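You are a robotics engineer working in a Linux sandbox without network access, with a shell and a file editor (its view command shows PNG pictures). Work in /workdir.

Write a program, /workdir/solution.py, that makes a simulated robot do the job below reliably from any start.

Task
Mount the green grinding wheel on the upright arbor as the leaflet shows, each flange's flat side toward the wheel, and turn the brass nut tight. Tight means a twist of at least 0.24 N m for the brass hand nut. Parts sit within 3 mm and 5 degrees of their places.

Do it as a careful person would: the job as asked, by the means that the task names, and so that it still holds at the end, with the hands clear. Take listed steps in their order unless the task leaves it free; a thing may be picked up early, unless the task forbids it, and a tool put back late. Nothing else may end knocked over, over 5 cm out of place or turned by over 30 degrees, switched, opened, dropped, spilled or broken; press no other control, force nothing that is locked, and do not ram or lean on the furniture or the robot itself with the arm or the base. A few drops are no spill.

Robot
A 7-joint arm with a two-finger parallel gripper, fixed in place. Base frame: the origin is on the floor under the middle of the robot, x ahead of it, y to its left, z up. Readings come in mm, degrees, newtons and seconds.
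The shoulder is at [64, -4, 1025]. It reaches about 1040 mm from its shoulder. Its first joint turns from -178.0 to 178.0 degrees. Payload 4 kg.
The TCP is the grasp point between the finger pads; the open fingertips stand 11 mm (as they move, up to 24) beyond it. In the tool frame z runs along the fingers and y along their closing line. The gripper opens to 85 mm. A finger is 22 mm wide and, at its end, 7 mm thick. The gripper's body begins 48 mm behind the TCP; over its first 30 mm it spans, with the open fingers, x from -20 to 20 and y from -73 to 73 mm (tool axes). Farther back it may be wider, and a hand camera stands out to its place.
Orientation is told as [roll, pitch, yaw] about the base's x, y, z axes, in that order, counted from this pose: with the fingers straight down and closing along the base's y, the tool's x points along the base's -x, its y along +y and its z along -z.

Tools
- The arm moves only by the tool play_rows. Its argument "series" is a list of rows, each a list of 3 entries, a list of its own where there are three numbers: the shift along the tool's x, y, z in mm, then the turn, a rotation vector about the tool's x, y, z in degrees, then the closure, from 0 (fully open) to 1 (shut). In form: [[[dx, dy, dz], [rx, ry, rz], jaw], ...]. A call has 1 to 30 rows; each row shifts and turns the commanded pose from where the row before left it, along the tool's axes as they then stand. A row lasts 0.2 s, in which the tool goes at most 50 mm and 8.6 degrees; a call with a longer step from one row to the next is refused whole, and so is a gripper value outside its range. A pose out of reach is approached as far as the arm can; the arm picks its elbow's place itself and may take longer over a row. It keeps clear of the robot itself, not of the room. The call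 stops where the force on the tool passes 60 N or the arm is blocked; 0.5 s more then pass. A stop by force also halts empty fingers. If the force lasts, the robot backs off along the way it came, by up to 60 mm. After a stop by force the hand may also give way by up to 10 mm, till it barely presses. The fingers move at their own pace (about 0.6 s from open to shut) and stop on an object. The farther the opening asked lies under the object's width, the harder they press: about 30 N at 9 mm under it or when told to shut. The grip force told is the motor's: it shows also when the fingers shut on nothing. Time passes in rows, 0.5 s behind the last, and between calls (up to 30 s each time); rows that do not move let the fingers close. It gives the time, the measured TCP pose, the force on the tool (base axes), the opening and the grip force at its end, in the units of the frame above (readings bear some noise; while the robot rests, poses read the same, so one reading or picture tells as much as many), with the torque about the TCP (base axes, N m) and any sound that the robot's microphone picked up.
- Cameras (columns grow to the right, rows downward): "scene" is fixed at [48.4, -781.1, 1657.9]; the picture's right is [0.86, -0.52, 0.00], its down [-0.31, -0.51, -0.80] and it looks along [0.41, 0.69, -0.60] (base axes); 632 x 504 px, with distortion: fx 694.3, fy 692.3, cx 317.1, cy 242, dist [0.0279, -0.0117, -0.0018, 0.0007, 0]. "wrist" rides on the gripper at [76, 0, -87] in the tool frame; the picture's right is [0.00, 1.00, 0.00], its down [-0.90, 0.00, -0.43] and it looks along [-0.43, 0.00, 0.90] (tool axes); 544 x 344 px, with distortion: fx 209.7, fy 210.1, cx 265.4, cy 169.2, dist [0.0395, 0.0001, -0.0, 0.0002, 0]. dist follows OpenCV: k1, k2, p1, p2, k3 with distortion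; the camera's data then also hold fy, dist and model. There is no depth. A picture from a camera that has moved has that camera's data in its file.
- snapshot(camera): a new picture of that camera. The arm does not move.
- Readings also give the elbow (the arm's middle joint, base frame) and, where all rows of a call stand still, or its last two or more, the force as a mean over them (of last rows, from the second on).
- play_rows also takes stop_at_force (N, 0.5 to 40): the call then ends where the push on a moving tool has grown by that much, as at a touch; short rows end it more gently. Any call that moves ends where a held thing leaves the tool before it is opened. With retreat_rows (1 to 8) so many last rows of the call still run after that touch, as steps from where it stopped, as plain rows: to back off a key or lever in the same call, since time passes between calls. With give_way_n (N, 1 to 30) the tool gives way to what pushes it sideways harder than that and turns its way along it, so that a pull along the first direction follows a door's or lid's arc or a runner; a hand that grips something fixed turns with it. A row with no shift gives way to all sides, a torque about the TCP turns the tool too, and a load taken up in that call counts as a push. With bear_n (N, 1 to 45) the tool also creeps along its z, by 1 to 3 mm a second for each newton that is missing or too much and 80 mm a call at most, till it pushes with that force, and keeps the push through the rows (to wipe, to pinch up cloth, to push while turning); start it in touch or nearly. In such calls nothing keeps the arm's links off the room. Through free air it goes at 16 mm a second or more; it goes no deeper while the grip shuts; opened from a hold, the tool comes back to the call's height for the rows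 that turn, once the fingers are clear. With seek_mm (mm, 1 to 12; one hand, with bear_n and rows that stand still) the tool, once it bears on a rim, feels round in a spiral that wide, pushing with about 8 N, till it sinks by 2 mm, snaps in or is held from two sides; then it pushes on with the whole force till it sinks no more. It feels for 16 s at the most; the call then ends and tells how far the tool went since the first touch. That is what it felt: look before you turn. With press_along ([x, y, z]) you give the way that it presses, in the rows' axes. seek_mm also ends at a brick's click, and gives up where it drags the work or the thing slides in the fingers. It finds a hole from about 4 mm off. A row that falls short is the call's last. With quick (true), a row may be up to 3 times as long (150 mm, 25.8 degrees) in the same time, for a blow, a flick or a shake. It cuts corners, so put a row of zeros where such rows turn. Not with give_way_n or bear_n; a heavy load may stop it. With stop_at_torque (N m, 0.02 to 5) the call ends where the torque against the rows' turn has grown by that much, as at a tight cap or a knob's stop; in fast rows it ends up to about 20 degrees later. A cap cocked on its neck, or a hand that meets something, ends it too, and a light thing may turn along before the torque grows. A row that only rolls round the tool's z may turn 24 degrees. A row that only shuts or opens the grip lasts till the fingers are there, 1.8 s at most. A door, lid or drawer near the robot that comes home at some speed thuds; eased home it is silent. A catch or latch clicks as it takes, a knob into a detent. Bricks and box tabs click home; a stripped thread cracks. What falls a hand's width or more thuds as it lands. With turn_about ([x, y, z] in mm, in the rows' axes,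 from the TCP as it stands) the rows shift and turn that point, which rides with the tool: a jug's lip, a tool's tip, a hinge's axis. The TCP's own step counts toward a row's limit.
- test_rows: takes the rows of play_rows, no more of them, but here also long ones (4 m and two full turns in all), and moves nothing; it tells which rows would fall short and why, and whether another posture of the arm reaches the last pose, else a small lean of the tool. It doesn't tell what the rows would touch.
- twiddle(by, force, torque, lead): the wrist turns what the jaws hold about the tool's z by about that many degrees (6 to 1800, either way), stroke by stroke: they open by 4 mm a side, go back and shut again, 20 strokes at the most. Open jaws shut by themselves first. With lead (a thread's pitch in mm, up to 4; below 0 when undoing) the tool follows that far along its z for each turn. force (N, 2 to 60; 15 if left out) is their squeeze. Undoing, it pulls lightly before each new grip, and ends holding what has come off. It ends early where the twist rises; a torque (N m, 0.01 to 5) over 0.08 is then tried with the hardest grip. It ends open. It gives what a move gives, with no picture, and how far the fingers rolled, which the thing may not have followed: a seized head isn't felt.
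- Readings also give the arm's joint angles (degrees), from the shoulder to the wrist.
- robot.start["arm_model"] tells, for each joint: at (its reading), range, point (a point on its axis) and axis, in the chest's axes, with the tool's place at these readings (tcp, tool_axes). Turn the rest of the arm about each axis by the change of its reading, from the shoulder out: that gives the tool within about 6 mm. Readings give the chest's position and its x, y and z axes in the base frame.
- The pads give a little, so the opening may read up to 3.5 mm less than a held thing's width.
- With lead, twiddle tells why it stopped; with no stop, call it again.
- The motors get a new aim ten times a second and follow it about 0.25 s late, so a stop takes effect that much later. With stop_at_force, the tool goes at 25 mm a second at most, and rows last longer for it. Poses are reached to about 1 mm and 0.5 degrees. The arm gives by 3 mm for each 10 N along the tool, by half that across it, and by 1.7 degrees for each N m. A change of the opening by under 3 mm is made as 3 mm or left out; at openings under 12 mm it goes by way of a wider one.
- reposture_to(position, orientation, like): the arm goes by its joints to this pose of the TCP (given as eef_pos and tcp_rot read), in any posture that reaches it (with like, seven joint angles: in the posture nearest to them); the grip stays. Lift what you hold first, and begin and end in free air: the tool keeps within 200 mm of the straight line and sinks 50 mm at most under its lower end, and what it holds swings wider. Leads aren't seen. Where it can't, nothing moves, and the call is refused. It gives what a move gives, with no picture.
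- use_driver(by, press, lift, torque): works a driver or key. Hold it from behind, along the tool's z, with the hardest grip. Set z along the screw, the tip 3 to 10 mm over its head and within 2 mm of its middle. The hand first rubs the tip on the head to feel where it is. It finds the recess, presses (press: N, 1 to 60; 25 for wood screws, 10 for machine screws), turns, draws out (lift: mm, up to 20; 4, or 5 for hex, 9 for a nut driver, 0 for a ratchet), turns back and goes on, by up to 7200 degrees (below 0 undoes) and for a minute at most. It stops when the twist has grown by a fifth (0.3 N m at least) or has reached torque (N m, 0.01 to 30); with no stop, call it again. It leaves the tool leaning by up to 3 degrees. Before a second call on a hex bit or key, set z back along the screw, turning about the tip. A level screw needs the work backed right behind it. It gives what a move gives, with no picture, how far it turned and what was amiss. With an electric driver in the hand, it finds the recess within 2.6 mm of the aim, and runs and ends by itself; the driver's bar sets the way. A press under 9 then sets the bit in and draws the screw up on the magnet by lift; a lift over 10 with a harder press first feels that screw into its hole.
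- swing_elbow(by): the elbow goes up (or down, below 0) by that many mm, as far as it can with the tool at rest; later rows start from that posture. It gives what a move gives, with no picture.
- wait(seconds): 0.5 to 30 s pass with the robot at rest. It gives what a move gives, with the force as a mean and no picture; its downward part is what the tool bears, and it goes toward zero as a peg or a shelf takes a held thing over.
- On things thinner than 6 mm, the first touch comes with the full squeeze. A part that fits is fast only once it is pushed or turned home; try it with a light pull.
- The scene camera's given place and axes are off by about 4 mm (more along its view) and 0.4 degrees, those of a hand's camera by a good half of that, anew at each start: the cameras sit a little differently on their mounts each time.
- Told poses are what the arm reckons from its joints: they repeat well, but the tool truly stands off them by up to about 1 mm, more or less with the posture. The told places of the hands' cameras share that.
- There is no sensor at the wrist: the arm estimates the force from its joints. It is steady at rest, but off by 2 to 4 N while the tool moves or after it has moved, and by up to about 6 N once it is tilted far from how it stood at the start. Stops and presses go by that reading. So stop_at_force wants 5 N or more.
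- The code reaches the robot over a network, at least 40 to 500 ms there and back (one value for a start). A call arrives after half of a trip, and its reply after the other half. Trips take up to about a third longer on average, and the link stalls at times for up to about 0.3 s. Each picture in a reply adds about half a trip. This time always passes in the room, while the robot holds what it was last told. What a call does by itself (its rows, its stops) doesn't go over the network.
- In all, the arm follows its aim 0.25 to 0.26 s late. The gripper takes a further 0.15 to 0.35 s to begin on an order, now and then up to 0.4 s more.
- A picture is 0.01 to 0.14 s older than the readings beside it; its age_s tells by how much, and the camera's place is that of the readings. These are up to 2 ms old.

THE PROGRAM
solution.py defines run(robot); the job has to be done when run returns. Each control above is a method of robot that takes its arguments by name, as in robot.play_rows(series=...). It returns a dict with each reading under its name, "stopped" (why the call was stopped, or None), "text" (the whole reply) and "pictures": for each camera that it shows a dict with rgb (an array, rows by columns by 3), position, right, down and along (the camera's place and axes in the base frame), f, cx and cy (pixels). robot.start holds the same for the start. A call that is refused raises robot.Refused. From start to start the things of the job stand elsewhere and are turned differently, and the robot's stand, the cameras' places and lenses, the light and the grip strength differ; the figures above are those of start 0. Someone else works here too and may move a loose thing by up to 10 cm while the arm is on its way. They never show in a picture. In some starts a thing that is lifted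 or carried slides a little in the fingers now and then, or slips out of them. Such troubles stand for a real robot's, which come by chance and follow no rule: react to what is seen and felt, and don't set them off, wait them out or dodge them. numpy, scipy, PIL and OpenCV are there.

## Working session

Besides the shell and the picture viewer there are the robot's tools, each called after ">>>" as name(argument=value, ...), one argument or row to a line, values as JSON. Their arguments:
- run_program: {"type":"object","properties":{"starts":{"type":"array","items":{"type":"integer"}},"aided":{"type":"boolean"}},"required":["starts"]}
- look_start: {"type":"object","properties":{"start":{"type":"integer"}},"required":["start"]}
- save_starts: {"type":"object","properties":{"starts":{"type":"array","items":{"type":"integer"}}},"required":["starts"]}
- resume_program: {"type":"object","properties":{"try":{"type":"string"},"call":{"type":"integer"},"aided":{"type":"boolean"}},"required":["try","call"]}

Start 0 reads:
time_s: 0.0
eef_pos: [457.1, -50.9, 1046.9]
tcp_rot: [0.0, -0.1, 0.0]
force: [0.0, 0.0, 0.0]
ft_torque: [0.0, 0.0, 0.0]
grip_width: 85.2
grip_force: 0.1
joint angles: [47.3, 34.3, 91.5, 93.0, -34.3, 88.4, -134.3]
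elbow: [233.0, 170.0, 1369.0]
chest position: [-0.1, -0.1, 1024.8]
chest axes: [[1.0, -0.0004, 0.0], [0.0004, 1.0, 0.0], [0.0, 0.0, 1.0]]
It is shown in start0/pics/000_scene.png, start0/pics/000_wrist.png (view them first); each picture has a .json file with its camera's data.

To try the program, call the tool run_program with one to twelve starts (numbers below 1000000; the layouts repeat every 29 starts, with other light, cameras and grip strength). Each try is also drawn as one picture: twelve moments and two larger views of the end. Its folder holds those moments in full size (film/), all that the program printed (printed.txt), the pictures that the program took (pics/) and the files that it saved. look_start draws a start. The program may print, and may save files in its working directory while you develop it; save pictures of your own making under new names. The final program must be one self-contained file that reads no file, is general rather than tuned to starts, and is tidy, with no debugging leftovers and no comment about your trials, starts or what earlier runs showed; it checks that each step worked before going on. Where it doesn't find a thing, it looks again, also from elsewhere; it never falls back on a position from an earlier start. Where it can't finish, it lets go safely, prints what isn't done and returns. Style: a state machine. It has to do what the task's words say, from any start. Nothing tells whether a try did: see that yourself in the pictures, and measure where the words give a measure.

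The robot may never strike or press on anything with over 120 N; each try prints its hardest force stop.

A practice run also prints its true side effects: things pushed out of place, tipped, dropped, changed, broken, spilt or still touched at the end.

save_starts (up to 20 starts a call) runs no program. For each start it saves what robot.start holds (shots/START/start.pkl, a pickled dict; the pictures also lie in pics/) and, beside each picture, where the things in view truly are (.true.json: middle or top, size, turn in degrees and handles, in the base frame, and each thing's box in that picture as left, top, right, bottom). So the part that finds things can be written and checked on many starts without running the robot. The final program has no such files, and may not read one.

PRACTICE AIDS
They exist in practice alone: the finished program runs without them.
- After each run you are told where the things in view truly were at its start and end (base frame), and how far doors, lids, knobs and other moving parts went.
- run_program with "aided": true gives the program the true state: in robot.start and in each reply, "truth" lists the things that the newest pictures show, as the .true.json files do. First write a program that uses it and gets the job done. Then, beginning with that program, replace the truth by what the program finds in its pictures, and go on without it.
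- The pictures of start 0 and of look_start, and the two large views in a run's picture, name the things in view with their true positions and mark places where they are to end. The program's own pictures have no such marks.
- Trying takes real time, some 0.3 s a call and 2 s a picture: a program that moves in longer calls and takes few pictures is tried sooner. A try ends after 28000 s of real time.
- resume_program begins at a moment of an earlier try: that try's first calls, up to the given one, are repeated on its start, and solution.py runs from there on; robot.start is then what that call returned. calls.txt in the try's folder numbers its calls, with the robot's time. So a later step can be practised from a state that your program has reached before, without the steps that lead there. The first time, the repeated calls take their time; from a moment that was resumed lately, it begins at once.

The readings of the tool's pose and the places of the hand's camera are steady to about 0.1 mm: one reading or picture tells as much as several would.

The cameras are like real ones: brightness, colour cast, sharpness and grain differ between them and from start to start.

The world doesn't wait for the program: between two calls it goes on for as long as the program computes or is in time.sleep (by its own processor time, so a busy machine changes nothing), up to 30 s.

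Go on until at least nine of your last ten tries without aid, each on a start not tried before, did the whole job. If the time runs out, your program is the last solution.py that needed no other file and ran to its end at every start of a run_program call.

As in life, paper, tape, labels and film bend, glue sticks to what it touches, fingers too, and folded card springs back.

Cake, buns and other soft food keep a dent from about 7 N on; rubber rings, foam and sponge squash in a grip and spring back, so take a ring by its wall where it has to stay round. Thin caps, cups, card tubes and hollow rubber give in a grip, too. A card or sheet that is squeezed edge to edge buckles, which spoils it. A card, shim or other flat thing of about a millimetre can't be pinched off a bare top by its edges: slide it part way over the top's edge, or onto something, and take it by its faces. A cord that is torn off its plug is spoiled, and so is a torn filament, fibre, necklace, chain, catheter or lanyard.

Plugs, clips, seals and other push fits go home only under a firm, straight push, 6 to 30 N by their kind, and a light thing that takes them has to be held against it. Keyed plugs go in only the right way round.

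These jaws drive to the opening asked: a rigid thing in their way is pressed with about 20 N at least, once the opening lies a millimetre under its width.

```bash
cd /workdir; ls -laR . | head -50; cat start0/pics/*.json
```

```text
.:
total 16
drwxr-xr-x  4 agent agent 4096 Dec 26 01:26 .
drwxr-xr-x 22 root  root  4096 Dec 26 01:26 ..
drwxr-xr-x  2 agent agent 4096 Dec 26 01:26 pics
drwxr-xr-x  3 agent agent 4096 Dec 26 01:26 start0

./pics:
total 8
drwxr-xr-x 2 agent agent 4096 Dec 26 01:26 .
drwxr-xr-x 4 agent agent 4096 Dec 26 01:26 ..

./start0:
total 12
drwxr-xr-x 3 agent agent 4096 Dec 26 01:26 .
drwxr-xr-x 4 agent agent 4096 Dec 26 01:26 ..
drwxr-xr-x 2 agent agent 4096 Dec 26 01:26 pics

./start0/pics:
total 696
drwxr-xr-x 2 agent agent   4096 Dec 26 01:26 .
drwxr-xr-x 3 agent agent   4096 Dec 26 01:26 ..
-rw-r--r-- 1 agent agent    275 Jan  1  1970 000_scene.json
-rw-r--r-- 1 agent agent 453776 Jan  1  1970 000_scene.png
-rw-r--r-- 1 agent agent    266 Jan  1  1970 000_wrist.json
-rw-r--r-- 1 agent agent 241058 Jan  1  1970 000_wrist.png
{"position": [48.4, -781.1, 1657.9], "right": [0.8557, -0.5174, 0.0], "down": [-0.3095, -0.5119, -0.8013], "along": [0.4146, 0.6857, -0.5982], "f": 694.3, "cx": 317.1, "cy": 242.0, "fy": 692.3, "dist": [0.0279, -0.0117, -0.0018, 0.0007, 0], "model": "radial", "age_s": 0.107}{"position": [380.6, -52.1, 1134.1], "right": [0.0, 1.0, -0.0019], "down": [0.9024, 0.0008, 0.4309], "along": [0.4309, -0.0017, -0.9024], "f": 209.7, "cx": 265.4, "cy": 169.2, "fy": 210.1, "dist": [0.0395, 0.0001, -0.0, 0.0002, 0], "model": "radial", "age_s": 0.034}
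```

View /workdir/start0/pics/000_scene.png

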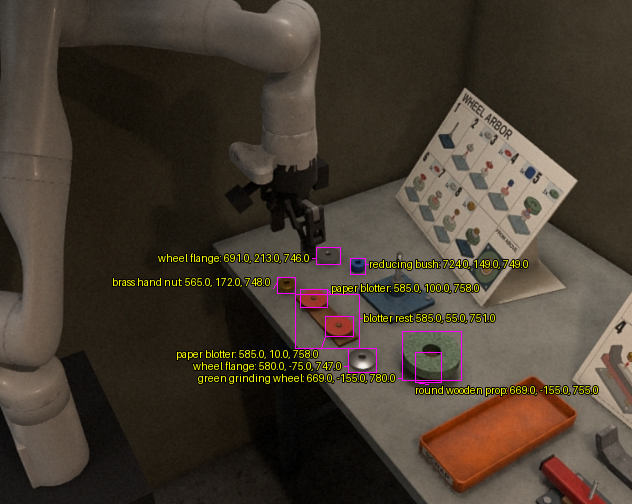

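View /workdir/start0/pics/000_wrist.png

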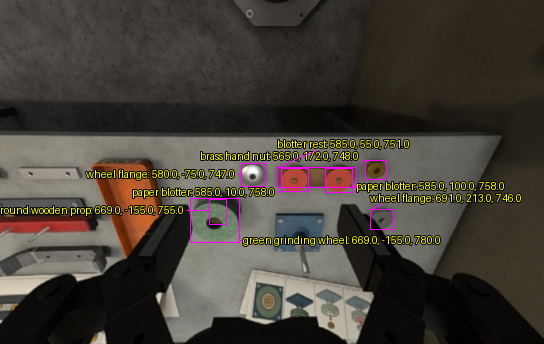

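>>> save_starts(
  starts=[0,1,2,3,4,5,6,7,8,9,10,11,12,13,14,15,16,17,18,19],
)

```text
shots/0: start.pkl, pics/000_scene.true.json, pics/000_wrist.true.json
shots/1: start.pkl, pics/000_scene.true.json, pics/000_wrist.true.json
shots/2: start.pkl, pics/000_scene.true.json, pics/000_wrist.true.json
shots/3: start.pkl, pics/000_scene.true.json, pics/000_wrist.true.json
shots/4: start.pkl, pics/000_scene.true.json, pics/000_wrist.true.json
shots/5: start.pkl, pics/000_scene.true.json, pics/000_wrist.true.json
shots/6: start.pkl, pics/000_scene.true.json, pics/000_wrist.true.json
shots/7: start.pkl, pics/000_scene.true.json, pics/000_wrist.true.json
shots/8: start.pkl, pics/000_scene.true.json, pics/000_wrist.true.json
shots/9: start.pkl, pics/000_scene.true.json, pics/000_wrist.true.json
shots/10: start.pkl, pics/000_scene.true.json, pics/000_wrist.true.json
shots/11: start.pkl, pics/000_scene.true.json, pics/000_wrist.true.json
shots/12: start.pkl, pics/000_scene.true.json, pics/000_wrist.true.json
shots/13: start.pkl, pics/000_scene.true.json, pics/000_wrist.true.json
shots/14: start.pkl, pics/000_scene.true.json, pics/000_wrist.true.json
shots/15: start.pkl, pics/000_scene.true.json, pics/000_wrist.true.json
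shots/16: start.pkl, pics/000_scene.true.json, pics/000_wrist.true.json
shots/17: start.pkl, pics/000_scene.true.json, pics/000_wrist.true.json
shots/18: start.pkl, pics/000_scene.true.json, pics/000_wrist.true.json
shots/19: start.pkl, pics/000_scene.true.json, pics/000_wrist.true.json
```

```bash
cd /workdir; ls -R shots | head -30; cat shots/0/pics/*.true.json; nproc; free -g; python3 -c "import cv2, scipy, numpy; print(cv2.__version__, scipy.__version__, numpy.__version__)"; pip list 2>/dev/null
```

```text
shots:
0
1
10
11
12
13
14
15
16
17
18
19
2
3
4
5
6
7
8
9

shots/0:
pics
start.pkl

shots/0/pics:
000_scene.json
000_scene.png
000_scene.true.json
{"time_s": 0.0, "things": [{"name": "wheel flange", "centre": [691.0, 213.0, 746.0], "size": [50.0, 50.0, 13.0], "yaw": -96.0, "tilt": 180, "foot_top_z": [740.0, 753.0], "box": [316, 247, 340, 264]}, {"name": "paper blotter", "centre": [585.0, 100.0, 758.0], "size": [54.0, 54.0, 1.0], "yaw": -90.0, "tilt": 0, "foot_top_z": [758.0, 759.0], "box": [300, 289, 327, 307]}, {"name": "reducing bush", "centre": [724.0, 149.0, 749.0], "size": [31.0, 31.0, 19.0], "yaw": 167.0, "tilt": 0, "foot_top_z": [740.0, 759.0], "box": [350, 258, 365, 274]}, {"name": "green grinding wheel", "centre": [669.0, -155.0, 780.0], "size": [100.0, 100.0, 20.0], "yaw": -85.0, "tilt": 0, "foot_top_z": [770.0, 790.0], "box": [402, 331, 461, 380]}, {"name": "paper blotter", "centre": [585.0, 10.0, 758.0], "size": [54.0, 54.0, 1.0], "yaw": -90.0, "tilt": 0, "foot_top_z": [758.0, 759.0], "box": [325, 316, 353, 336]}, {"name": "wheel flange", "centre": [580.0, -75.0, 747.0], "size": [50.0, 50.0, 13.0], "yaw": -1.0, "tilt": 0, "foot_top_z": [740.0, 753.0], "box": [348, 348, 376, 372]}, {"name": "brass hand nut", "centre": [565.0, 172.0, 748.0], "size": [35.0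, 35.0, 17.0], "yaw": -93.0, "tilt": 0, "foot_top_z": [740.0, 757.0], "box": [277, 277, 295, 293]}, {"name": "blotter rest", "centre": [585.0, 55.0, 751.0], "size": [160.0, 44.0, 22.0], "yaw": -90.0, "tilt": 0, "foot_top_z": [740.0, 762.0], "box": [295, 294, 359, 348]}, {"name": "round wooden prop", "centre": [669.0, -155.0, 755.0], "size": [58.0, 58.0, 30.0], "yaw": -85.0, "tilt": 0, "foot_top_z": [740.0, 770.0], "box": [415, 352, 441, 382]}]}{"time_s": 0.0, "things": [{"name": "wheel flange", "centre": [691.0, 213.0, 746.0], "size": [50.0, 50.0, 13.0], "yaw": -96.0, "tilt": 180, "foot_top_z": [740.0, 753.0], "box": [370, 209, 393, 229]}, {"name": "paper blotter", "centre": [585.0, 100.0, 758.0], "size": [54.0, 54.0, 1.0], "yaw": -90.0, "tilt": 0, "foot_top_z": [758.0, 759.0], "box": [325, 168, 352, 192]}, {"name": "reducing bush", "centre": [724.0, 149.0, 749.0], "size": [31.0, 31.0, 19.0], "yaw": 167.0, "tilt": 0, "foot_top_z": [740.0, 759.0]}, {"name": "green grinding wheel", "centre": [669.0, -155.0, 780.0], "size": [100.0, 100.0, 20.0], "yaw": -85.0, "tilt": 0, "foot_top_z": [770.0, 790.0], "box": [190, 198, 239, 242]}, {"name": "paper blotter", "centre": [585.0, 10.0, 758.0], "size": [54.0, 54.0, 1.0], "yaw": -90.0, "tilt": 0, "foot_top_z": [758.0, 759.0], "box": [281, 168, 308, 191]}, {"name": "wheel flange", "centre": [580.0, -75.0, 747.0], "size": [50.0, 50.0, 13.0], "yaw": -1.0, "tilt": 0, "foot_top_z": [740.0, 753.0], "box": [241, 163, 265, 186]}, {"name": "brass hand nut", "centre": [565.0, 172.0, 748.0], "size": [35.0, 35.0, 17.0], "yaw": -93.0, "tilt": 0, "foot_top_z": [740.0, 757.0], "box": [365, 160, 386, 179]}, {"name": "blotter rest", "centre": [585.0, 55.0, 751.0], "size": [160.0, 44.0, 22.0], "yaw": -90.0, "tilt": 0, "foot_top_z": [740.0, 762.0], "box":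 [277, 167, 356, 187]}, {"name": "round wooden prop", "centre": [669.0, -155.0, 755.0], "size": [58.0, 58.0, 30.0], "yaw": -85.0, "tilt": 0, "foot_top_z": [740.0, 770.0], "box": [209, 199, 226, 224]}]}2
               total        used        free      shared  buff/cache   available
Mem:               3           0           3           0           0           3
Swap:              0           0           0
4.12.0 1.16.1 2.3.5
```

```bash
cd /workdir; python3 -c "
import pickle,json
s=pickle.load(open('shots/0/start.pkl','rb'))
for k,v in s.items():
    if k=='pictures':
        for c,p in v.items(): print(c,{a:(b.shape if a=='rgb' else b) for a,b in p.items()})
    else: print(k,repr(v))
for i in range(20):
    s=pickle.load(open(f'shots/{i}/start.pkl','rb'))
    t=json.load(open(f'shots/{i}/pics/000_scene.true.json'))
    print(i,s['eef_pos'],s['tcp_rot'],s['pictures']['scene']['position'],s['pictures']['scene']['rgb'].shape,s['pictures']['wrist']['rgb'].shape,s['pictures']['wrist']['f'], s.get('chest_position'))
    for x in sorted(t['things'],key=lambda x:x['name']): print('    ',x['name'],x['centre'],x['size'],x['yaw'],x['tilt'],x['foot_top_z'])
"; pip list 2>/dev/null; python3 -V; which gcc
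```

```text
stopped None
text 'time_s: 0.0\neef_pos: [457.1, -50.9, 1046.9]\ntcp_rot: [0.0, -0.1, 0.0]\nforce: [0.0, 0.0, 0.0]\nft_torque: [0.0, 0.0, 0.0]\ngrip_width: 85.2\ngrip_force: 0.1\njoint angles: [47.3, 34.3, 91.5, 93.0, -34.3, 88.4, -134.3]\nelbow: [233.0, 170.0, 1369.0]\nchest position: [-0.1, -0.1, 1024.8]\nchest axes: [[1.0, -0.0004, 0.0], [0.0004, 1.0, 0.0], [0.0, 0.0, 1.0]]'
time_s 0.0
eef_pos [457.1, -50.9, 1046.9]
tcp_rot [0.0, -0.1, 0.0]
force [0.0, 0.0, 0.0]
ft_torque [0.0, 0.0, 0.0]
grip_width 85.2
grip_force 0.1
joint angles [47.3, 34.3, 91.5, 93.0, -34.3, 88.4, -134.3]
elbow [233.0, 170.0, 1369.0]
chest position [-0.1, -0.1, 1024.8]
chest axes [[1.0, -0.0004, 0.0], [0.0004, 1.0, 0.0], [0.0, 0.0, 1.0]]
scene {'position': array([  48.4, -781.1, 1657.9]), 'right': array([ 0.8557, -0.5174,  0.    ]), 'down': array([-0.3095, -0.5119, -0.8013]), 'along': array([ 0.4146,  0.6857, -0.5982]), 'f': 694.3, 'cx': 317.1, 'cy': 242.0, 'fy': 692.3, 'dist': array([ 0.0279, -0.0117, -0.0018,  0.0007,  0.    ]), 'model': 'radial', 'age_s': 0.107, 'rgb': (504, 632, 3)}
wrist {'position': array([ 380.6,  -52.1, 1134.1]), 'right': array([ 0.    ,  1.    , -0.0019]), 'down': array([9.024e-01, 8.000e-04, 4.309e-01]), 'along': array([ 0.4309, -0.0017, -0.9024]), 'f': 209.7, 'cx': 265.4, 'cy': 169.2, 'fy': 210.1, 'dist': array([ 0.0395,  0.0001, -0.    ,  0.0002,  0.    ]), 'model': 'radial', 'age_s': 0.034, 'rgb': (344, 544, 3)}
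arm_model {'at': [47.29, 34.33, 91.55, 92.97, -34.35, 88.36, -134.34], 'range': [[-175.0, 175.0], [-126.0, 126.0], [-175.0, 175.0], [2.0, 145.0], [-175.0, 175.0], [-117.0, 117.0], [-175.0, 175.0]], 'point': [[60.0, 0.0, -128.4], [63.9, -3.6, 0.0], [149.1, 79.2, 173.7], [233.3, 170.2, 343.9], [382.6, 24.9, 334.5], [456.7, -50.7, 331.6], [457.0, -50.7, 164.1]], 'axis': [[0.0, 0.0, 1.0], [-0.7348, 0.6783, 0.0], [-0.3825, -0.4144, -0.8258], [0.5797, 0.5883, -0.5638], [-0.6987, 0.7149, 0.0276], [0.7152, 0.6989, 0.0003], [-0.0009, 0.0005, 1.0]], 'slides': [False, False, False, False, False, False, False], 'tcp': [457.1, -50.8, 22.1], 'tool_axes': [[-1.0, -0.0001, -0.0009], [-0.0001, 1.0, -0.0005], [0.0009, -0.0005, -1.0]]}
0 [457.1, -50.9, 1046.9] [0.0, -0.1, 0.0] [  48.4 -781.1 1657.9] (504, 632, 3) (344, 544, 3) 209.7 None
     blotter rest [585.0, 55.0, 751.0] [160.0, 44.0, 22.0] -90.0 0 [740.0, 762.0]
     brass hand nut [565.0, 172.0, 748.0] [35.0, 35.0, 17.0] -93.0 0 [740.0, 757.0]
     green grinding wheel [669.0, -155.0, 780.0] [100.0, 100.0, 20.0] -85.0 0 [770.0, 790.0]
     paper blotter [585.0, 100.0, 758.0] [54.0, 54.0, 1.0] -90.0 0 [758.0, 759.0]
     paper blotter [585.0, 10.0, 758.0] [54.0, 54.0, 1.0] -90.0 0 [758.0, 759.0]
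     reducing bush [724.0, 149.0, 749.0] [31.0, 31.0, 19.0] 167.0 0 [740.0, 759.0]
     round wooden prop [669.0, -155.0, 755.0] [58.0, 58.0, 30.0] -85.0 0 [740.0, 770.0]
     wheel flange [691.0, 213.0, 746.0] [50.0, 50.0, 13.0] -96.0 180 [740.0, 753.0]
     wheel flange [580.0, -75.0, 747.0] [50.0, 50.0, 13.0] -1.0 0 [740.0, 753.0]
1 [459.1, 31.6, 1070.6] [0.0, -0.1, -0.1] [  77.3 -470.4 1349.2] (504, 632, 3) (344, 544, 3) 209.7 None
     arbor leaflet [777.0, 120.0, 873.0] [420.0, 193.0, 265.0] -81.0 0 [740.0, 1005.0]
     blotter rest [432.0, 102.0, 751.0] [160.0, 44.0, 22.0] -84.0 0 [740.0, 762.0]
     brass hand nut [502.0, 149.0, 748.0] [35.0, 35.0, 17.0] 152.0 0 [740.0, 757.0]
     green grinding wheel [501.0, -83.0, 780.0] [100.0, 100.0, 20.0] -99.0 0 [770.0, 790.0]
     orange scrap tray [520.0, -275.0, 755.0] [250.0, 100.0, 30.0] 0.0 0 [740.0, 770.0]
     paper blotter [428.0, 147.0, 758.0] [54.0, 54.0, 1.0] -84.0 0 [758.0, 759.0]
     paper blotter [437.0, 57.0, 758.0] [54.0, 54.0, 1.0] -84.0 0 [758.0, 759.0]
     reducing bush [583.0, -44.0, 749.0] [31.0, 31.0, 19.0] -159.0 0 [740.0, 759.0]
     round wooden prop [501.0, -83.0, 755.0] [58.0, 58.0, 30.0] -99.0 0 [740.0, 770.0]
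     wheel flange [450.0, 301.0, 746.0] [50.0, 50.0, 13.0] -99.0 180 [740.0, 753.0]
     wheel flange [552.0, 330.0, 747.0] [50.0, 50.0, 13.0] -177.0 0 [740.0, 753.0]
2 [477.7, 41.6, 1043.3] [0.0, 0.0, -0.1] [   8.4 -859.  1542.7] (504, 632, 3) (344, 544, 3) 209.7 None
     arbor leaflet [824.0, 25.0, 873.0] [420.0, 193.0, 265.0] -96.0 0 [740.0, 1005.0]
     blotter rest [430.0, 55.0, 751.0] [160.0, 44.0, 22.0] -112.0 0 [740.0, 762.0]
     brass hand nut [666.0, 269.0, 748.0] [35.0, 35.0, 17.0] -36.0 0 [740.0, 757.0]
     green grinding wheel [546.0, -141.0, 780.0] [100.0, 100.0, 20.0] -87.0 0 [770.0, 790.0]
     orange scrap tray [520.0, -275.0, 755.0] [250.0, 100.0, 30.0] 0.0 0 [740.0, 770.0]
     paper blotter [447.0, 97.0, 758.0] [54.0, 54.0, 1.0] -112.0 0 [758.0, 759.0]
     paper blotter [414.0, 13.0, 758.0] [54.0, 54.0, 1.0] -112.0 0 [758.0, 759.0]
     reducing bush [610.0, 181.0, 749.0] [31.0, 31.0, 19.0] -165.0 0 [740.0, 759.0]
     round wooden prop [546.0, -141.0, 755.0] [58.0, 58.0, 30.0] -87.0 0 [740.0, 770.0]
     wheel flange [473.0, 294.0, 746.0] [50.0, 50.0, 13.0] -92.0 180 [740.0, 753.0]
     wheel flange [485.0, 225.0, 747.0] [50.0, 50.0, 13.0] -90.0 0 [740.0, 753.0]
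3 [458.5, 30.3, 1078.2] [0.0, 0.1, -0.1] [ 489.3 -537.6 1405.1] (504, 632, 3) (344, 544, 3) 209.7 None
     blotter rest [467.0, 164.0, 751.0] [160.0, 44.0, 22.0] -73.0 0 [740.0, 762.0]
     brass hand nut [509.0, 47.0, 748.0] [35.0, 35.0, 17.0] -176.0 0 [740.0, 757.0]
     green grinding wheel [632.0, -14.0, 780.0] [100.0, 100.0, 20.0] -90.0 0 [770.0, 790.0]
     orange scrap tray [570.0, -175.0, 755.0] [250.0, 100.0, 30.0] 0.0 0 [740.0, 770.0]
     paper blotter [453.0, 207.0, 758.0] [54.0, 54.0, 1.0] -73.0 0 [758.0, 759.0]
     paper blotter [480.0, 121.0, 758.0] [54.0, 54.0, 1.0] -73.0 0 [758.0, 759.0]
     reducing bush [664.0, 89.0, 749.0] [31.0, 31.0, 19.0] 82.0 0 [740.0, 759.0]
     round wooden prop [632.0, -14.0, 755.0] [58.0, 58.0, 30.0] -90.0 0 [740.0, 770.0]
     wheel flange [525.0, 331.0, 746.0] [50.0, 50.0, 13.0] -87.0 180 [740.0, 753.0]
     wheel flange [430.0, 409.0, 747.0] [50.0, 50.0, 13.0] 52.0 0 [740.0, 753.0]
4 [459.2, 22.8, 1085.0] [0.0, 0.0, 0.0] [ 426.2 -657.7 1754. ] (504, 632, 3) (344, 544, 3) 209.7 None
     blotter rest [532.0, 269.0, 751.0] [160.0, 44.0, 22.0] -76.0 0 [740.0, 762.0]
     brass hand nut [662.0, 64.0, 748.0] [35.0, 35.0, 17.0] -131.0 0 [740.0, 757.0]
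     green grinding wheel [540.0, 22.0, 780.0] [100.0, 100.0, 20.0] -110.0 0 [770.0, 790.0]
     orange scrap tray [620.0, -175.0, 755.0] [250.0, 100.0, 30.0] 0.0 0 [740.0, 770.0]
     paper blotter [521.0, 313.0, 758.0] [54.0, 54.0, 1.0] -76.0 0 [758.0, 759.0]
     paper blotter [543.0, 226.0, 758.0] [54.0, 54.0, 1.0] -76.0 0 [758.0, 759.0]
     reducing bush [586.0, 123.0, 749.0] [31.0, 31.0, 19.0] 58.0 0 [740.0, 759.0]
     round wooden prop [540.0, 22.0, 755.0] [58.0, 58.0, 30.0] -110.0 0 [740.0, 770.0]
     wheel flange [646.0, 402.0, 746.0] [50.0, 50.0, 13.0] -112.0 180 [740.0, 753.0]
     wheel flange [644.0, 314.0, 747.0] [50.0, 50.0, 13.0] -43.0 0 [740.0, 753.0]
5 [375.2, -300.2, 1056.2] [-0.1, 0.0, -0.1] [ 347.   200.5 1762.1] (504, 632, 3) (344, 544, 3) 209.7 None
     brass hand nut [553.0, -54.0, 748.0] [35.0, 35.0, 17.0] 34.0 0 [740.0, 757.0]
     clamp plate [525.0, -425.0, 744.0] [104.0, 24.0, 8.0] -90.0 0 [740.0, 748.0]
     green grinding wheel [692.0, -59.0, 780.0] [100.0, 100.0, 20.0] -91.0 0 [770.0, 790.0]
     orange scrap tray [620.0, -275.0, 755.0] [250.0, 100.0, 30.0] 0.0 0 [740.0, 770.0]
     paper blotter [532.0, 120.0, 758.0] [54.0, 54.0, 1.0] -97.0 0 [758.0, 759.0]
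     paper blotter [522.0, 31.0, 758.0] [54.0, 54.0, 1.0] -97.0 0 [758.0, 759.0]
     reducing bush [558.0, -139.0, 749.0] [31.0, 31.0, 19.0] -174.0 0 [740.0, 759.0]
     wheel flange [547.0, 259.0, 746.0] [50.0, 50.0, 13.0] -111.0 180 [740.0, 753.0]
     wheel flange [678.0, 348.0, 747.0] [50.0, 50.0, 13.0] -85.0 0 [740.0, 753.0]
6 [276.2, 359.5, 1116.3] [-0.1, 0.1, 0.0] [ -12.5 -202.2 1558.6] (504, 632, 3) (344, 544, 3) 209.7 None
     blotter rest [407.0, 187.0, 751.0] [160.0, 44.0, 22.0] -81.0 0 [740.0, 762.0]
     brass hand nut [434.0, -86.0, 748.0] [35.0, 35.0, 17.0] 79.0 0 [740.0, 757.0]
     green grinding wheel [591.0, -61.0, 780.0] [100.0, 100.0, 20.0] -59.0 0 [770.0, 790.0]
     paper blotter [400.0, 231.0, 758.0] [54.0, 54.0, 1.0] -81.0 0 [758.0, 759.0]
     paper blotter [414.0, 142.0, 758.0] [54.0, 54.0, 1.0] -81.0 0 [758.0, 759.0]
     reducing bush [391.0, 65.0, 749.0] [31.0, 31.0, 19.0] 68.0 0 [740.0, 759.0]
     wheel flange [511.0, 347.0, 746.0] [50.0, 50.0, 13.0] -70.0 180 [740.0, 753.0]
     wheel flange [620.0, 272.0, 747.0] [50.0, 50.0, 13.0] -93.0 0 [740.0, 753.0]
7 [447.4, 107.2, 1123.7] [0.0, 0.0, -0.2] [  24.3 -300.3 1497.9] (504, 632, 3) (344, 544, 3) 209.7 None
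     blotter rest [533.0, 153.0, 751.0] [160.0, 44.0, 22.0] -122.0 0 [740.0, 762.0]
     brass hand nut [522.0, 297.0, 748.0] [35.0, 35.0, 17.0] 42.0 0 [740.0, 757.0]
     green grinding wheel [620.0, -133.0, 780.0] [100.0, 100.0, 20.0] -64.0 0 [770.0, 790.0]
     paper blotter [557.0, 191.0, 758.0] [54.0, 54.0, 1.0] -122.0 0 [758.0, 759.0]
     paper blotter [509.0, 115.0, 758.0] [54.0, 54.0, 1.0] -122.0 0 [758.0, 759.0]
     reducing bush [503.0, 36.0, 749.0] [31.0, 31.0, 19.0] 8.0 0 [740.0, 759.0]
     wheel flange [623.0, 295.0, 746.0] [50.0, 50.0, 13.0] -83.0 180 [740.0, 753.0]
     wheel flange [603.0, -36.0, 747.0] [50.0, 50.0, 13.0] -168.0 0 [740.0, 753.0]
8 [426.2, -173.0, 1060.7] [0.0, 0.0, -0.1] [  54.8 -318.8 1411.8] (504, 632, 3) (344, 544, 3) 209.7 None
     brass hand nut [537.0, -138.0, 748.0] [35.0, 35.0, 17.0] 35.0 0 [740.0, 757.0]
     clamp plate [525.0, -425.0, 744.0] [104.0, 24.0, 8.0] -90.0 0 [740.0, 748.0]
     green grinding wheel [614.0, -65.0, 780.0] [100.0, 100.0, 20.0] -70.0 0 [770.0, 790.0]
     orange scrap tray [620.0, -275.0, 755.0] [250.0, 100.0, 30.0] 0.0 0 [740.0, 770.0]
     paper blotter [513.0, 189.0, 758.0] [54.0, 54.0, 1.0] -82.0 0 [758.0, 759.0]
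     paper blotter [525.0, 100.0, 758.0] [54.0, 54.0, 1.0] -82.0 0 [758.0, 759.0]
     reducing bush [682.0, -71.0, 749.0] [31.0, 31.0, 19.0] -89.0 0 [740.0, 759.0]
     round wooden prop [614.0, -65.0, 755.0] [58.0, 58.0, 30.0] -70.0 0 [740.0, 770.0]
     wheel flange [621.0, 353.0, 746.0] [50.0, 50.0, 13.0] -84.0 180 [740.0, 753.0]
     wheel flange [535.0, 288.0, 747.0] [50.0, 50.0, 13.0] 126.0 0 [740.0, 753.0]
9 [452.8, -76.4, 1086.9] [-0.1, 0.1, 0.1] [   75.9 -1053.5  1793.6] (504, 632, 3) (344, 544, 3) 209.7 None
     brass hand nut [492.0, 119.0, 748.0] [35.0, 35.0, 17.0] -40.0 0 [740.0, 757.0]
     clamp plate [475.0, -275.0, 744.0] [104.0, 24.0, 8.0] -90.0 0 [740.0, 748.0]
     green grinding wheel [613.0, 110.0, 780.0] [100.0, 100.0, 20.0] -103.0 0 [770.0, 790.0]
     orange scrap tray [570.0, -125.0, 755.0] [250.0, 100.0, 30.0] 0.0 0 [740.0, 770.0]
     paper blotter [457.0, 331.0, 758.0] [54.0, 54.0, 1.0] -82.0 0 [758.0, 759.0]
     paper blotter [469.0, 242.0, 758.0] [54.0, 54.0, 1.0] -82.0 0 [758.0, 759.0]
     reducing bush [668.0, 10.0, 749.0] [31.0, 31.0, 19.0] 137.0 0 [740.0, 759.0]
     round wooden prop [613.0, 110.0, 755.0] [58.0, 58.0, 30.0] -103.0 0 [740.0, 770.0]
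     wheel flange [635.0, 428.0, 746.0] [50.0, 50.0, 13.0] -107.0 180 [740.0, 753.0]
     wheel flange [462.0, 478.0, 747.0] [50.0, 50.0, 13.0] 102.0 0 [740.0, 753.0]
10 [425.9, -149.0, 1125.1] [0.0, 0.0, 0.0] [  41.9 -533.3 1388.3] (504, 632, 3) (344, 544, 3) 209.7 None
     blotter rest [480.0, 19.0, 751.0] [160.0, 44.0, 22.0] -75.0 0 [740.0, 762.0]
     brass hand nut [574.0, -70.0, 748.0] [35.0, 35.0, 17.0] -98.0 0 [740.0, 757.0]
     green grinding wheel [452.0, -148.0, 780.0] [100.0, 100.0, 20.0] -119.0 0 [770.0, 790.0]
     orange scrap tray [520.0, -325.0, 755.0] [250.0, 100.0, 30.0] 0.0 0 [740.0, 770.0]
     paper blotter [468.0, 63.0, 758.0] [54.0, 54.0, 1.0] -75.0 0 [758.0, 759.0]
     paper blotter [492.0, -24.0, 758.0] [54.0, 54.0, 1.0] -75.0 0 [758.0, 759.0]
     reducing bush [586.0, -187.0, 749.0] [31.0, 31.0, 19.0] 15.0 0 [740.0, 759.0]
     round wooden prop [452.0, -148.0, 755.0] [58.0, 58.0, 30.0] -119.0 0 [740.0, 770.0]
     wheel flange [484.0, 186.0, 746.0] [50.0, 50.0, 13.0] -85.0 180 [740.0, 753.0]
     wheel flange [597.0, 165.0, 747.0] [50.0, 50.0, 13.0] -145.0 0 [740.0, 753.0]
11 [348.7, 299.8, 1095.2] [0.0, 0.0, 0.0] [ 101.4 -224.4 1377.1] (504, 632, 3) (344, 544, 3) 209.7 None
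     blotter rest [565.0, 177.0, 751.0] [160.0, 44.0, 22.0] -87.0 0 [740.0, 762.0]
     brass hand nut [657.0, 131.0, 748.0] [35.0, 35.0, 17.0] 124.0 0 [740.0, 757.0]
     green grinding wheel [641.0, 1.0, 780.0] [100.0, 100.0, 20.0] -87.0 0 [770.0, 790.0]
     paper blotter [562.0, 222.0, 758.0] [54.0, 54.0, 1.0] -87.0 0 [758.0, 759.0]
     paper blotter [568.0, 132.0, 758.0] [54.0, 54.0, 1.0] -87.0 0 [758.0, 759.0]
     reducing bush [752.0, -49.0, 749.0] [31.0, 31.0, 19.0] 172.0 0 [740.0, 759.0]
     wheel flange [684.0, 332.0, 746.0] [50.0, 50.0, 13.0] -61.0 180 [740.0, 753.0]
     wheel flange [643.0, 424.0, 747.0] [50.0, 50.0, 13.0] 146.0 0 [740.0, 753.0]
12 [424.7, 339.1, 1065.8] [0.0, 0.0, 0.0] [ 684.3 -591.  1413.3] (504, 632, 3) (344, 544, 3) 209.7 None
     blotter rest [563.0, 154.0, 751.0] [160.0, 44.0, 22.0] -105.0 0 [740.0, 762.0]
     brass hand nut [780.0, 24.0, 748.0] [35.0, 35.0, 17.0] -66.0 0 [740.0, 757.0]
     green grinding wheel [577.0, -20.0, 780.0] [100.0, 100.0, 20.0] -78.0 0 [770.0, 790.0]
     paper blotter [575.0, 198.0, 758.0] [54.0, 54.0, 1.0] -105.0 0 [758.0, 759.0]
     paper blotter [552.0, 111.0, 758.0] [54.0, 54.0, 1.0] -105.0 0 [758.0, 759.0]
     reducing bush [687.0, -33.0, 749.0] [31.0, 31.0, 19.0] 60.0 0 [740.0, 759.0]
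     wheel flange [618.0, 363.0, 746.0] [50.0, 50.0, 13.0] -103.0 180 [740.0, 753.0]
     wheel flange [661.0, 282.0, 747.0] [50.0, 50.0, 13.0] -108.0 0 [740.0, 753.0]
13 [363.4, 255.2, 1146.4] [0.0, 0.0, 0.0] [ 184.9 -510.1 1408.1] (504, 632, 3) (344, 544, 3) 209.7 None
     blotter rest [495.0, 159.0, 751.0] [160.0, 44.0, 22.0] -100.0 0 [740.0, 762.0]
     brass hand nut [436.0, -8.0, 748.0] [35.0, 35.0, 17.0] 159.0 0 [740.0, 757.0]
     green grinding wheel [527.0, -20.0, 780.0] [100.0, 100.0, 20.0] -91.0 0 [770.0, 790.0]
     paper blotter [503.0, 203.0, 758.0] [54.0, 54.0, 1.0] -100.0 0 [758.0, 759.0]
     paper blotter [488.0, 115.0, 758.0] [54.0, 54.0, 1.0] -100.0 0 [758.0, 759.0]
     reducing bush [646.0, 26.0, 749.0] [31.0, 31.0, 19.0] -151.0 0 [740.0, 759.0]
     wheel flange [475.0, 318.0, 746.0] [50.0, 50.0, 13.0] -80.0 180 [740.0, 753.0]
     wheel flange [616.0, 287.0, 747.0] [50.0, 50.0, 13.0] -152.0 0 [740.0, 753.0]
14 [341.7, 157.3, 1128.0] [0.0, -0.1, -0.1] [  111.1 -1126.8  1815. ] (504, 632, 3) (344, 544, 3) 209.7 None
     blotter rest [524.0, 30.0, 751.0] [160.0, 44.0, 22.0] -114.0 0 [740.0, 762.0]
     brass hand nut [499.0, 275.0, 748.0] [35.0, 35.0, 17.0] -67.0 0 [740.0, 757.0]
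     green grinding wheel [681.0, -122.0, 780.0] [100.0, 100.0, 20.0] -98.0 0 [770.0, 790.0]
     paper blotter [542.0, 71.0, 758.0] [54.0, 54.0, 1.0] -114.0 0 [758.0, 759.0]
     paper blotter [506.0, -11.0, 758.0] [54.0, 54.0, 1.0] -114.0 0 [758.0, 759.0]
     reducing bush [621.0, -35.0, 749.0] [31.0, 31.0, 19.0] -98.0 0 [740.0, 759.0]
     wheel flange [599.0, 314.0, 746.0] [50.0, 50.0, 13.0] -74.0 180 [740.0, 753.0]
     wheel flange [628.0, 198.0, 747.0] [50.0, 50.0, 13.0] 88.0 0 [740.0, 753.0]
15 [332.2, 317.9, 1104.1] [0.0, 0.0, -0.1] [ 104.9 -517.7 1397.7] (504, 632, 3) (344, 544, 3) 209.7 None
     brass hand nut [677.0, 75.0, 748.0] [35.0, 35.0, 17.0] 5.0 0 [740.0, 757.0]
     green grinding wheel [558.0, -137.0, 780.0] [100.0, 100.0, 20.0] -116.0 0 [770.0, 790.0]
     paper blotter [443.0, 95.0, 758.0] [54.0, 54.0, 1.0] -86.0 0 [758.0, 759.0]
     paper blotter [449.0, 5.0, 758.0] [54.0, 54.0, 1.0] -86.0 0 [758.0, 759.0]
     reducing bush [432.0, -75.0, 749.0] [31.0, 31.0, 19.0] -22.0 0 [740.0, 759.0]
     wheel flange [525.0, 327.0, 746.0] [50.0, 50.0, 13.0] -113.0 180 [740.0, 753.0]
     wheel flange [508.0, 197.0, 747.0] [50.0, 50.0, 13.0] -124.0 0 [740.0, 753.0]
16 [421.3, -178.5, 1084.7] [0.0, 0.0, 0.0] [  55.  -404.9 1425.7] (504, 632, 3) (344, 544, 3) 209.7 None
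     brass hand nut [470.0, 113.0, 748.0] [35.0, 35.0, 17.0] -3.0 0 [740.0, 757.0]
     clamp plate [525.0, -325.0, 744.0] [104.0, 24.0, 8.0] -90.0 0 [740.0, 748.0]
     green grinding wheel [567.0, 29.0, 780.0] [100.0, 100.0, 20.0] -88.0 0 [770.0, 790.0]
     orange scrap tray [620.0, -175.0, 755.0] [250.0, 100.0, 30.0] 0.0 0 [740.0, 770.0]
     paper blotter [524.0, 325.0, 758.0] [54.0, 54.0, 1.0] -84.0 0 [758.0, 759.0]
     paper blotter [533.0, 235.0, 758.0] [54.0, 54.0, 1.0] -84.0 0 [758.0, 759.0]
     reducing bush [546.0, -68.0, 749.0] [31.0, 31.0, 19.0] 126.0 0 [740.0, 759.0]
     round wooden prop [567.0, 29.0, 755.0] [58.0, 58.0, 30.0] -88.0 0 [740.0, 770.0]
     wheel flange [594.0, 448.0, 746.0] [50.0, 50.0, 13.0] -77.0 180 [740.0, 753.0]
     wheel flange [680.0, 318.0, 747.0] [50.0, 50.0, 13.0] -130.0 0 [740.0, 753.0]
17 [417.9, 347.4, 1084.0] [0.0, 0.0, 0.0] [ 180.6 -356.4 1616.6] (504, 632, 3) (344, 544, 3) 209.7 None
     brass hand nut [670.0, -29.0, 748.0] [35.0, 35.0, 17.0] 25.0 0 [740.0, 757.0]
     green grinding wheel [598.0, -122.0, 780.0] [100.0, 100.0, 20.0] -90.0 0 [770.0, 790.0]
     paper blotter [550.0, 76.0, 758.0] [54.0, 54.0, 1.0] -85.0 0 [758.0, 759.0]
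     paper blotter [557.0, -13.0, 758.0] [54.0, 54.0, 1.0] -85.0 0 [758.0, 759.0]
     reducing bush [488.0, -166.0, 749.0] [31.0, 31.0, 19.0] 108.0 0 [740.0, 759.0]
     wheel flange [684.0, 270.0, 746.0] [50.0, 50.0, 13.0] -107.0 180 [740.0, 753.0]
     wheel flange [550.0, 242.0, 747.0] [50.0, 50.0, 13.0] 4.0 0 [740.0, 753.0]
18 [358.8, 287.5, 1104.4] [0.0, 0.0, 0.0] [ 406.6 -379.9 1487.8] (504, 632, 3) (344, 544, 3) 209.7 None
     blotter rest [596.0, 280.0, 751.0] [160.0, 44.0, 22.0] -103.0 0 [740.0, 762.0]
     brass hand nut [694.0, 74.0, 748.0] [35.0, 35.0, 17.0] 169.0 0 [740.0, 757.0]
     green grinding wheel [596.0, 2.0, 780.0] [100.0, 100.0, 20.0] -95.0 0 [770.0, 790.0]
     paper blotter [607.0, 324.0, 758.0] [54.0, 54.0, 1.0] -103.0 0 [758.0, 759.0]
     paper blotter [586.0, 236.0, 758.0] [54.0, 54.0, 1.0] -103.0 0 [758.0, 759.0]
     reducing bush [610.0, 146.0, 749.0] [31.0, 31.0, 19.0] 159.0 0 [740.0, 759.0]
     wheel flange [520.0, 454.0, 746.0] [50.0, 50.0, 13.0] -77.0 180 [740.0, 753.0]
     wheel flange [676.0, 435.0, 747.0] [50.0, 50.0, 13.0] -130.0 0 [740.0, 753.0]
19 [470.2, -272.7, 1057.9] [0.0, 0.0, -0.1] [ 480.1 -676.4 1347.7] (504, 632, 3) (344, 544, 3) 209.7 None
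     brass hand nut [507.0, 130.0, 748.0] [35.0, 35.0, 17.0] -19.0 0 [740.0, 757.0]
     clamp plate [575.0, -375.0, 744.0] [104.0, 24.0, 8.0] -90.0 0 [740.0, 748.0]
     green grinding wheel [655.0, -20.0, 780.0] [100.0, 100.0, 20.0] -97.0 0 [770.0, 790.0]
     orange scrap tray [670.0, -225.0, 755.0] [250.0, 100.0, 30.0] 0.0 0 [740.0, 770.0]
     paper blotter [624.0, 210.0, 758.0] [54.0, 54.0, 1.0] -88.0 0 [758.0, 759.0]
     paper blotter [627.0, 120.0, 758.0] [54.0, 54.0, 1.0] -88.0 0 [758.0, 759.0]
     reducing bush [618.0, -113.0, 749.0] [31.0, 31.0, 19.0] -78.0 0 [740.0, 759.0]
     round wooden prop [655.0, -20.0, 755.0] [58.0, 58.0, 30.0] -97.0 0 [740.0, 770.0]
     wheel flange [610.0, 353.0, 746.0] [50.0, 50.0, 13.0] -108.0 180 [740.0, 753.0]
     wheel flange [712.0, 260.0, 747.0] [50.0, 50.0, 13.0] 153.0 0 [740.0, 753.0]
Python 3.13.15which: no gcc in (/usr/local/sbin:/usr/local/bin:/usr/sbin:/usr/bin:/sbin:/bin)
```

>>> save_starts(
  starts=[20,21,22,23,24,25,26,27,28],
)

```text
shots/20: start.pkl, pics/000_scene.true.json, pics/000_wrist.true.json
shots/21: start.pkl, pics/000_scene.true.json, pics/000_wrist.true.json
shots/22: start.pkl, pics/000_scene.true.json, pics/000_wrist.true.json
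shots/23: start.pkl, pics/000_scene.true.json, pics/000_wrist.true.json
shots/24: start.pkl, pics/000_scene.true.json, pics/000_wrist.true.json
shots/25: start.pkl, pics/000_scene.true.json, pics/000_wrist.true.json
shots/26: start.pkl, 
shots/27: start.pkl, pics/000_scene.true.json, pics/000_wrist.true.json
shots/28: start.pkl, pics/000_scene.true.json, pics/000_wrist.true.json
```

```bash
cd /workdir; ls shots/26 shots/26/pics; python3 -c "
import cv2,numpy as np
ims=[cv2.imread(f'shots/{i}/pics/000_scene.png') for i in range(29)]
for k in range(0,29,6):
    g=ims[k:k+6]
    g=[x if x is not None else np.zeros((504,632,3),np.uint8) for x in g]
    while len(g)<6: g.append(np.zeros_like(g[0]))
    cv2.imwrite(f'pics/sc{k}.png',np.vstack([np.hstack(g[:3]),np.hstack(g[3:])]))
ims=[cv2.imread(f'shots/{i}/pics/000_wrist.png') for i in range(29)]
for k in range(0,29,9):
    g=ims[k:k+9]
    g=[x if x is not None else np.zeros((344,544,3),np.uint8) for x in g]
    while len(g)<9: g.append(np.zeros_like(g[0]))
    cv2.imwrite(f'pics/wr{k}.png',np.vstack([np.hstack(g[:3]),np.hstack(g[3:6]),np.hstack(g[6:])]))
"
```

```text
shots/26:
pics
start.pkl

shots/26/pics:
000_scene.json
000_scene.png
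000_wrist.json
000_wrist.png
```

View /workdir/pics/sc0.png

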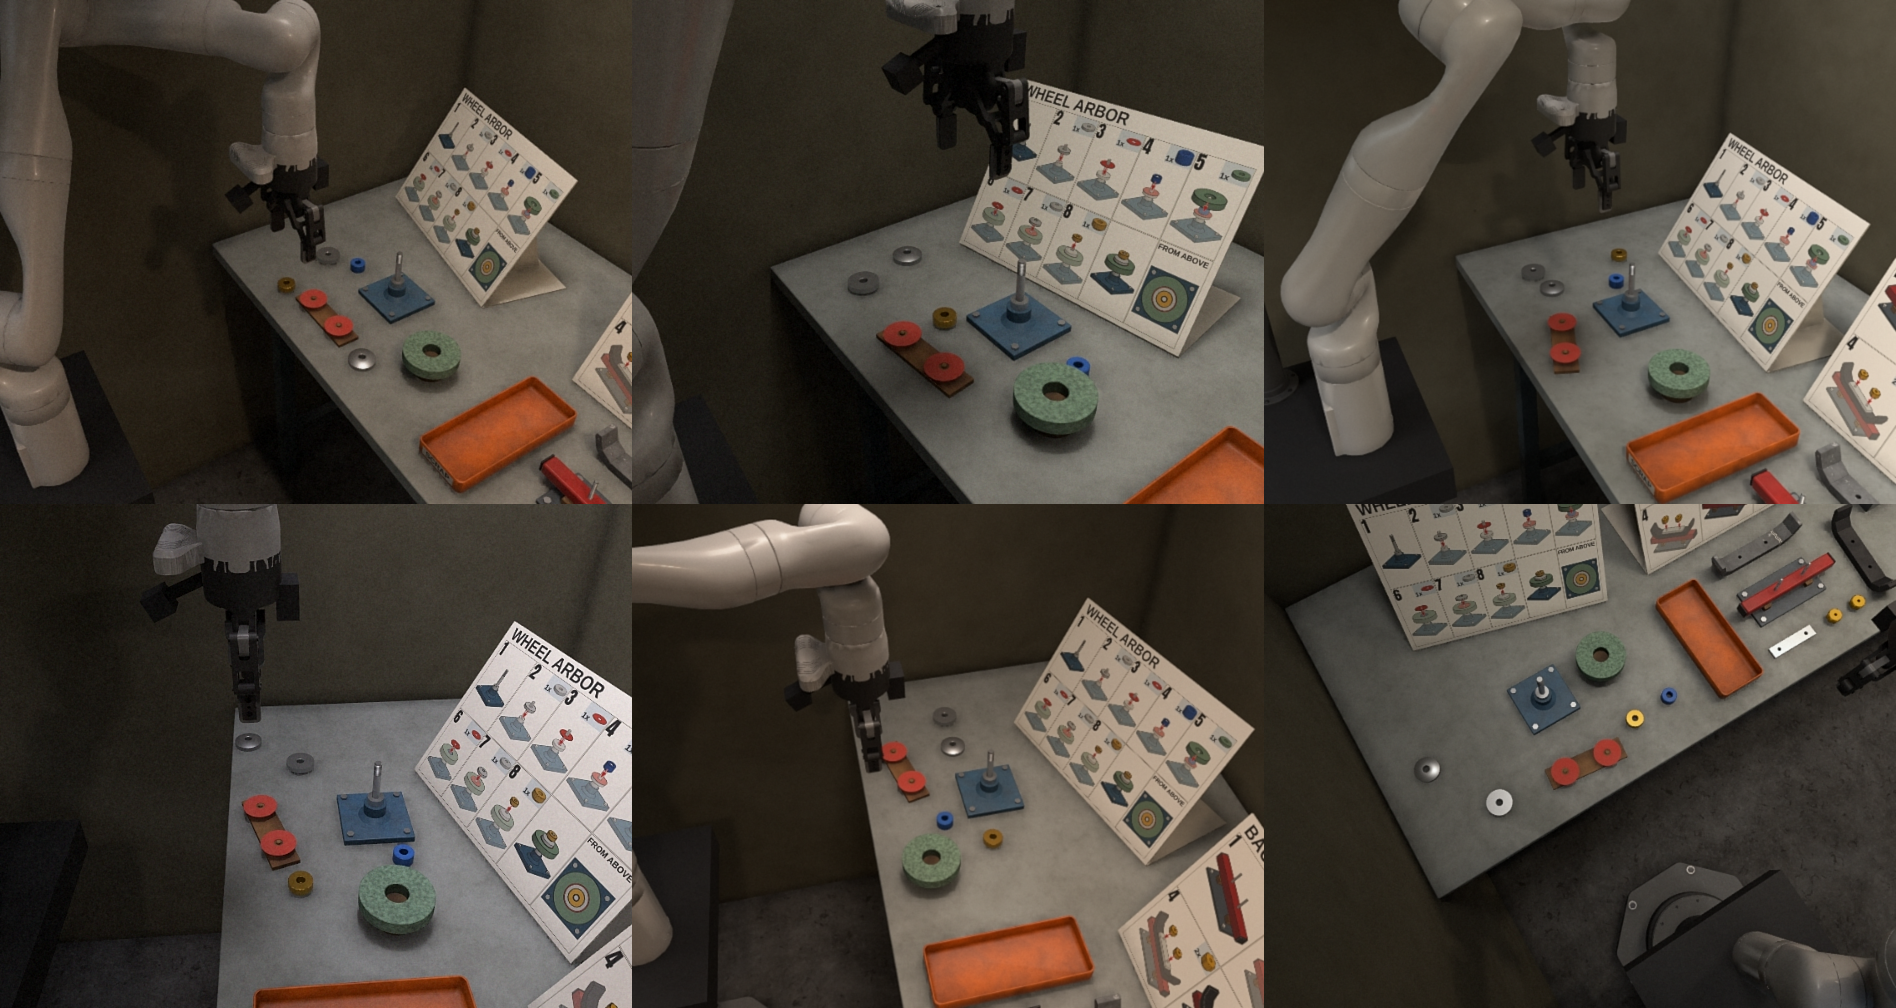

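View /workdir/pics/wr0.png

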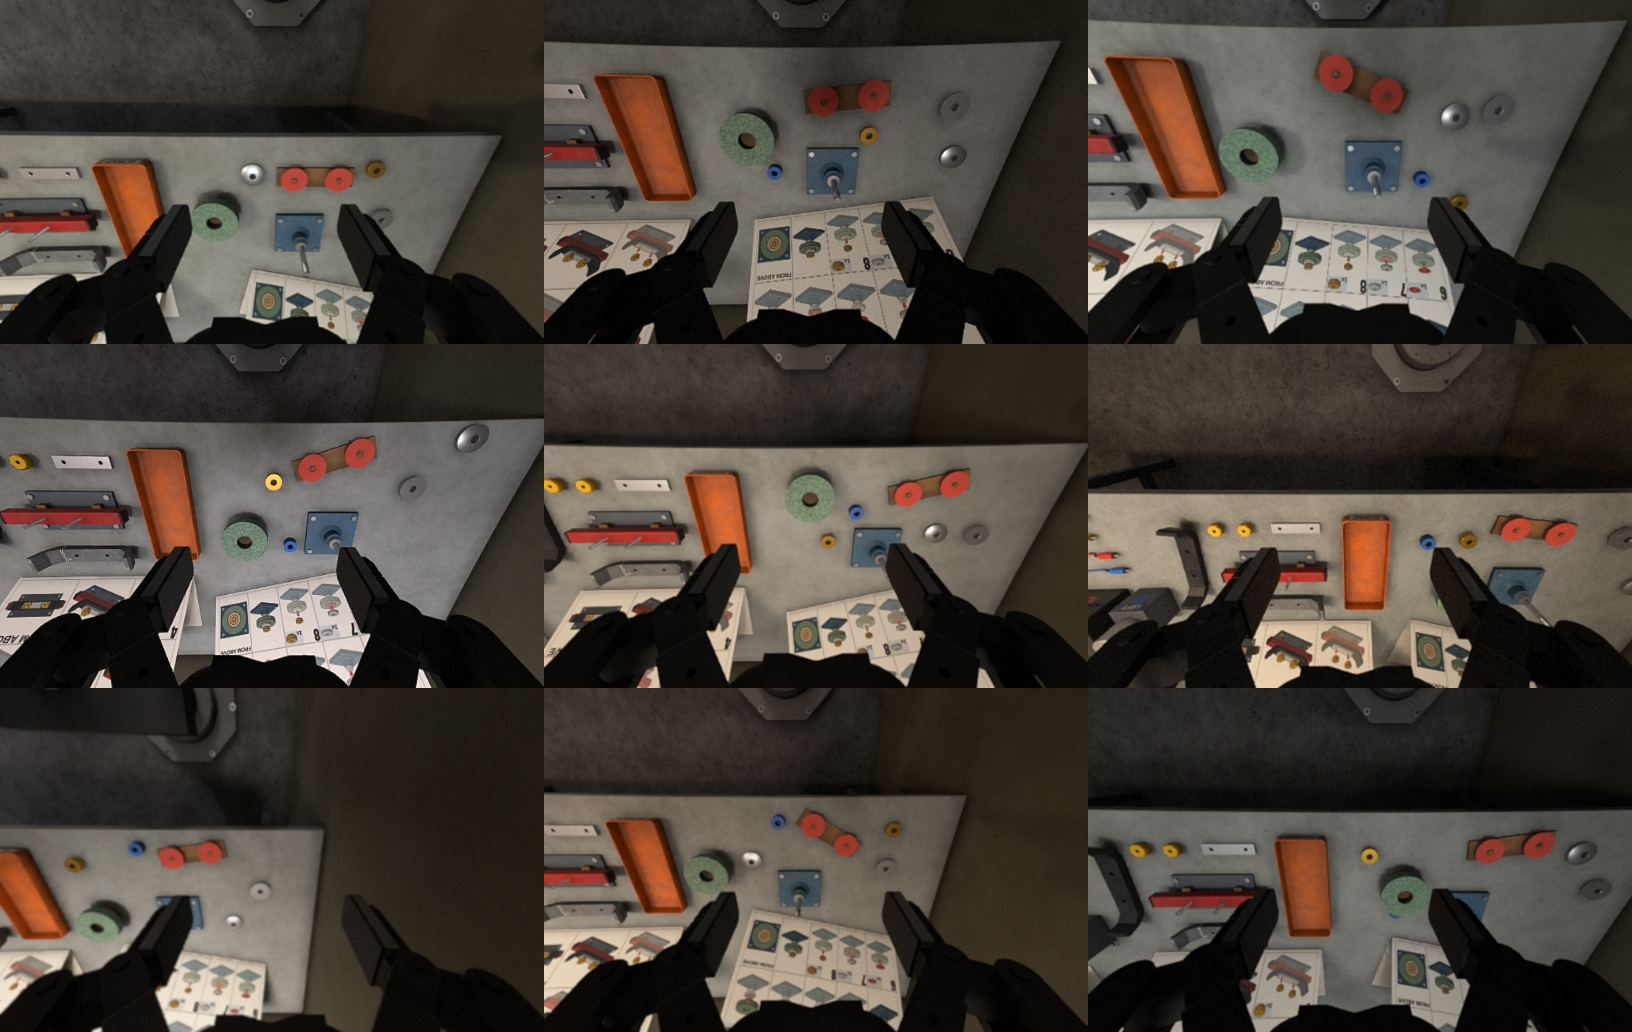

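```bash
cd /workdir; python3 -c "
import cv2,numpy as np
im=cv2.imread('shots/1/pics/000_scene.png')
cv2.imwrite('pics/leaf1.png',cv2.resize(im[70:380,320:632],None,fx=4,fy=4,interpolation=cv2.INTER_CUBIC))
"
```

```text
(no output)
```

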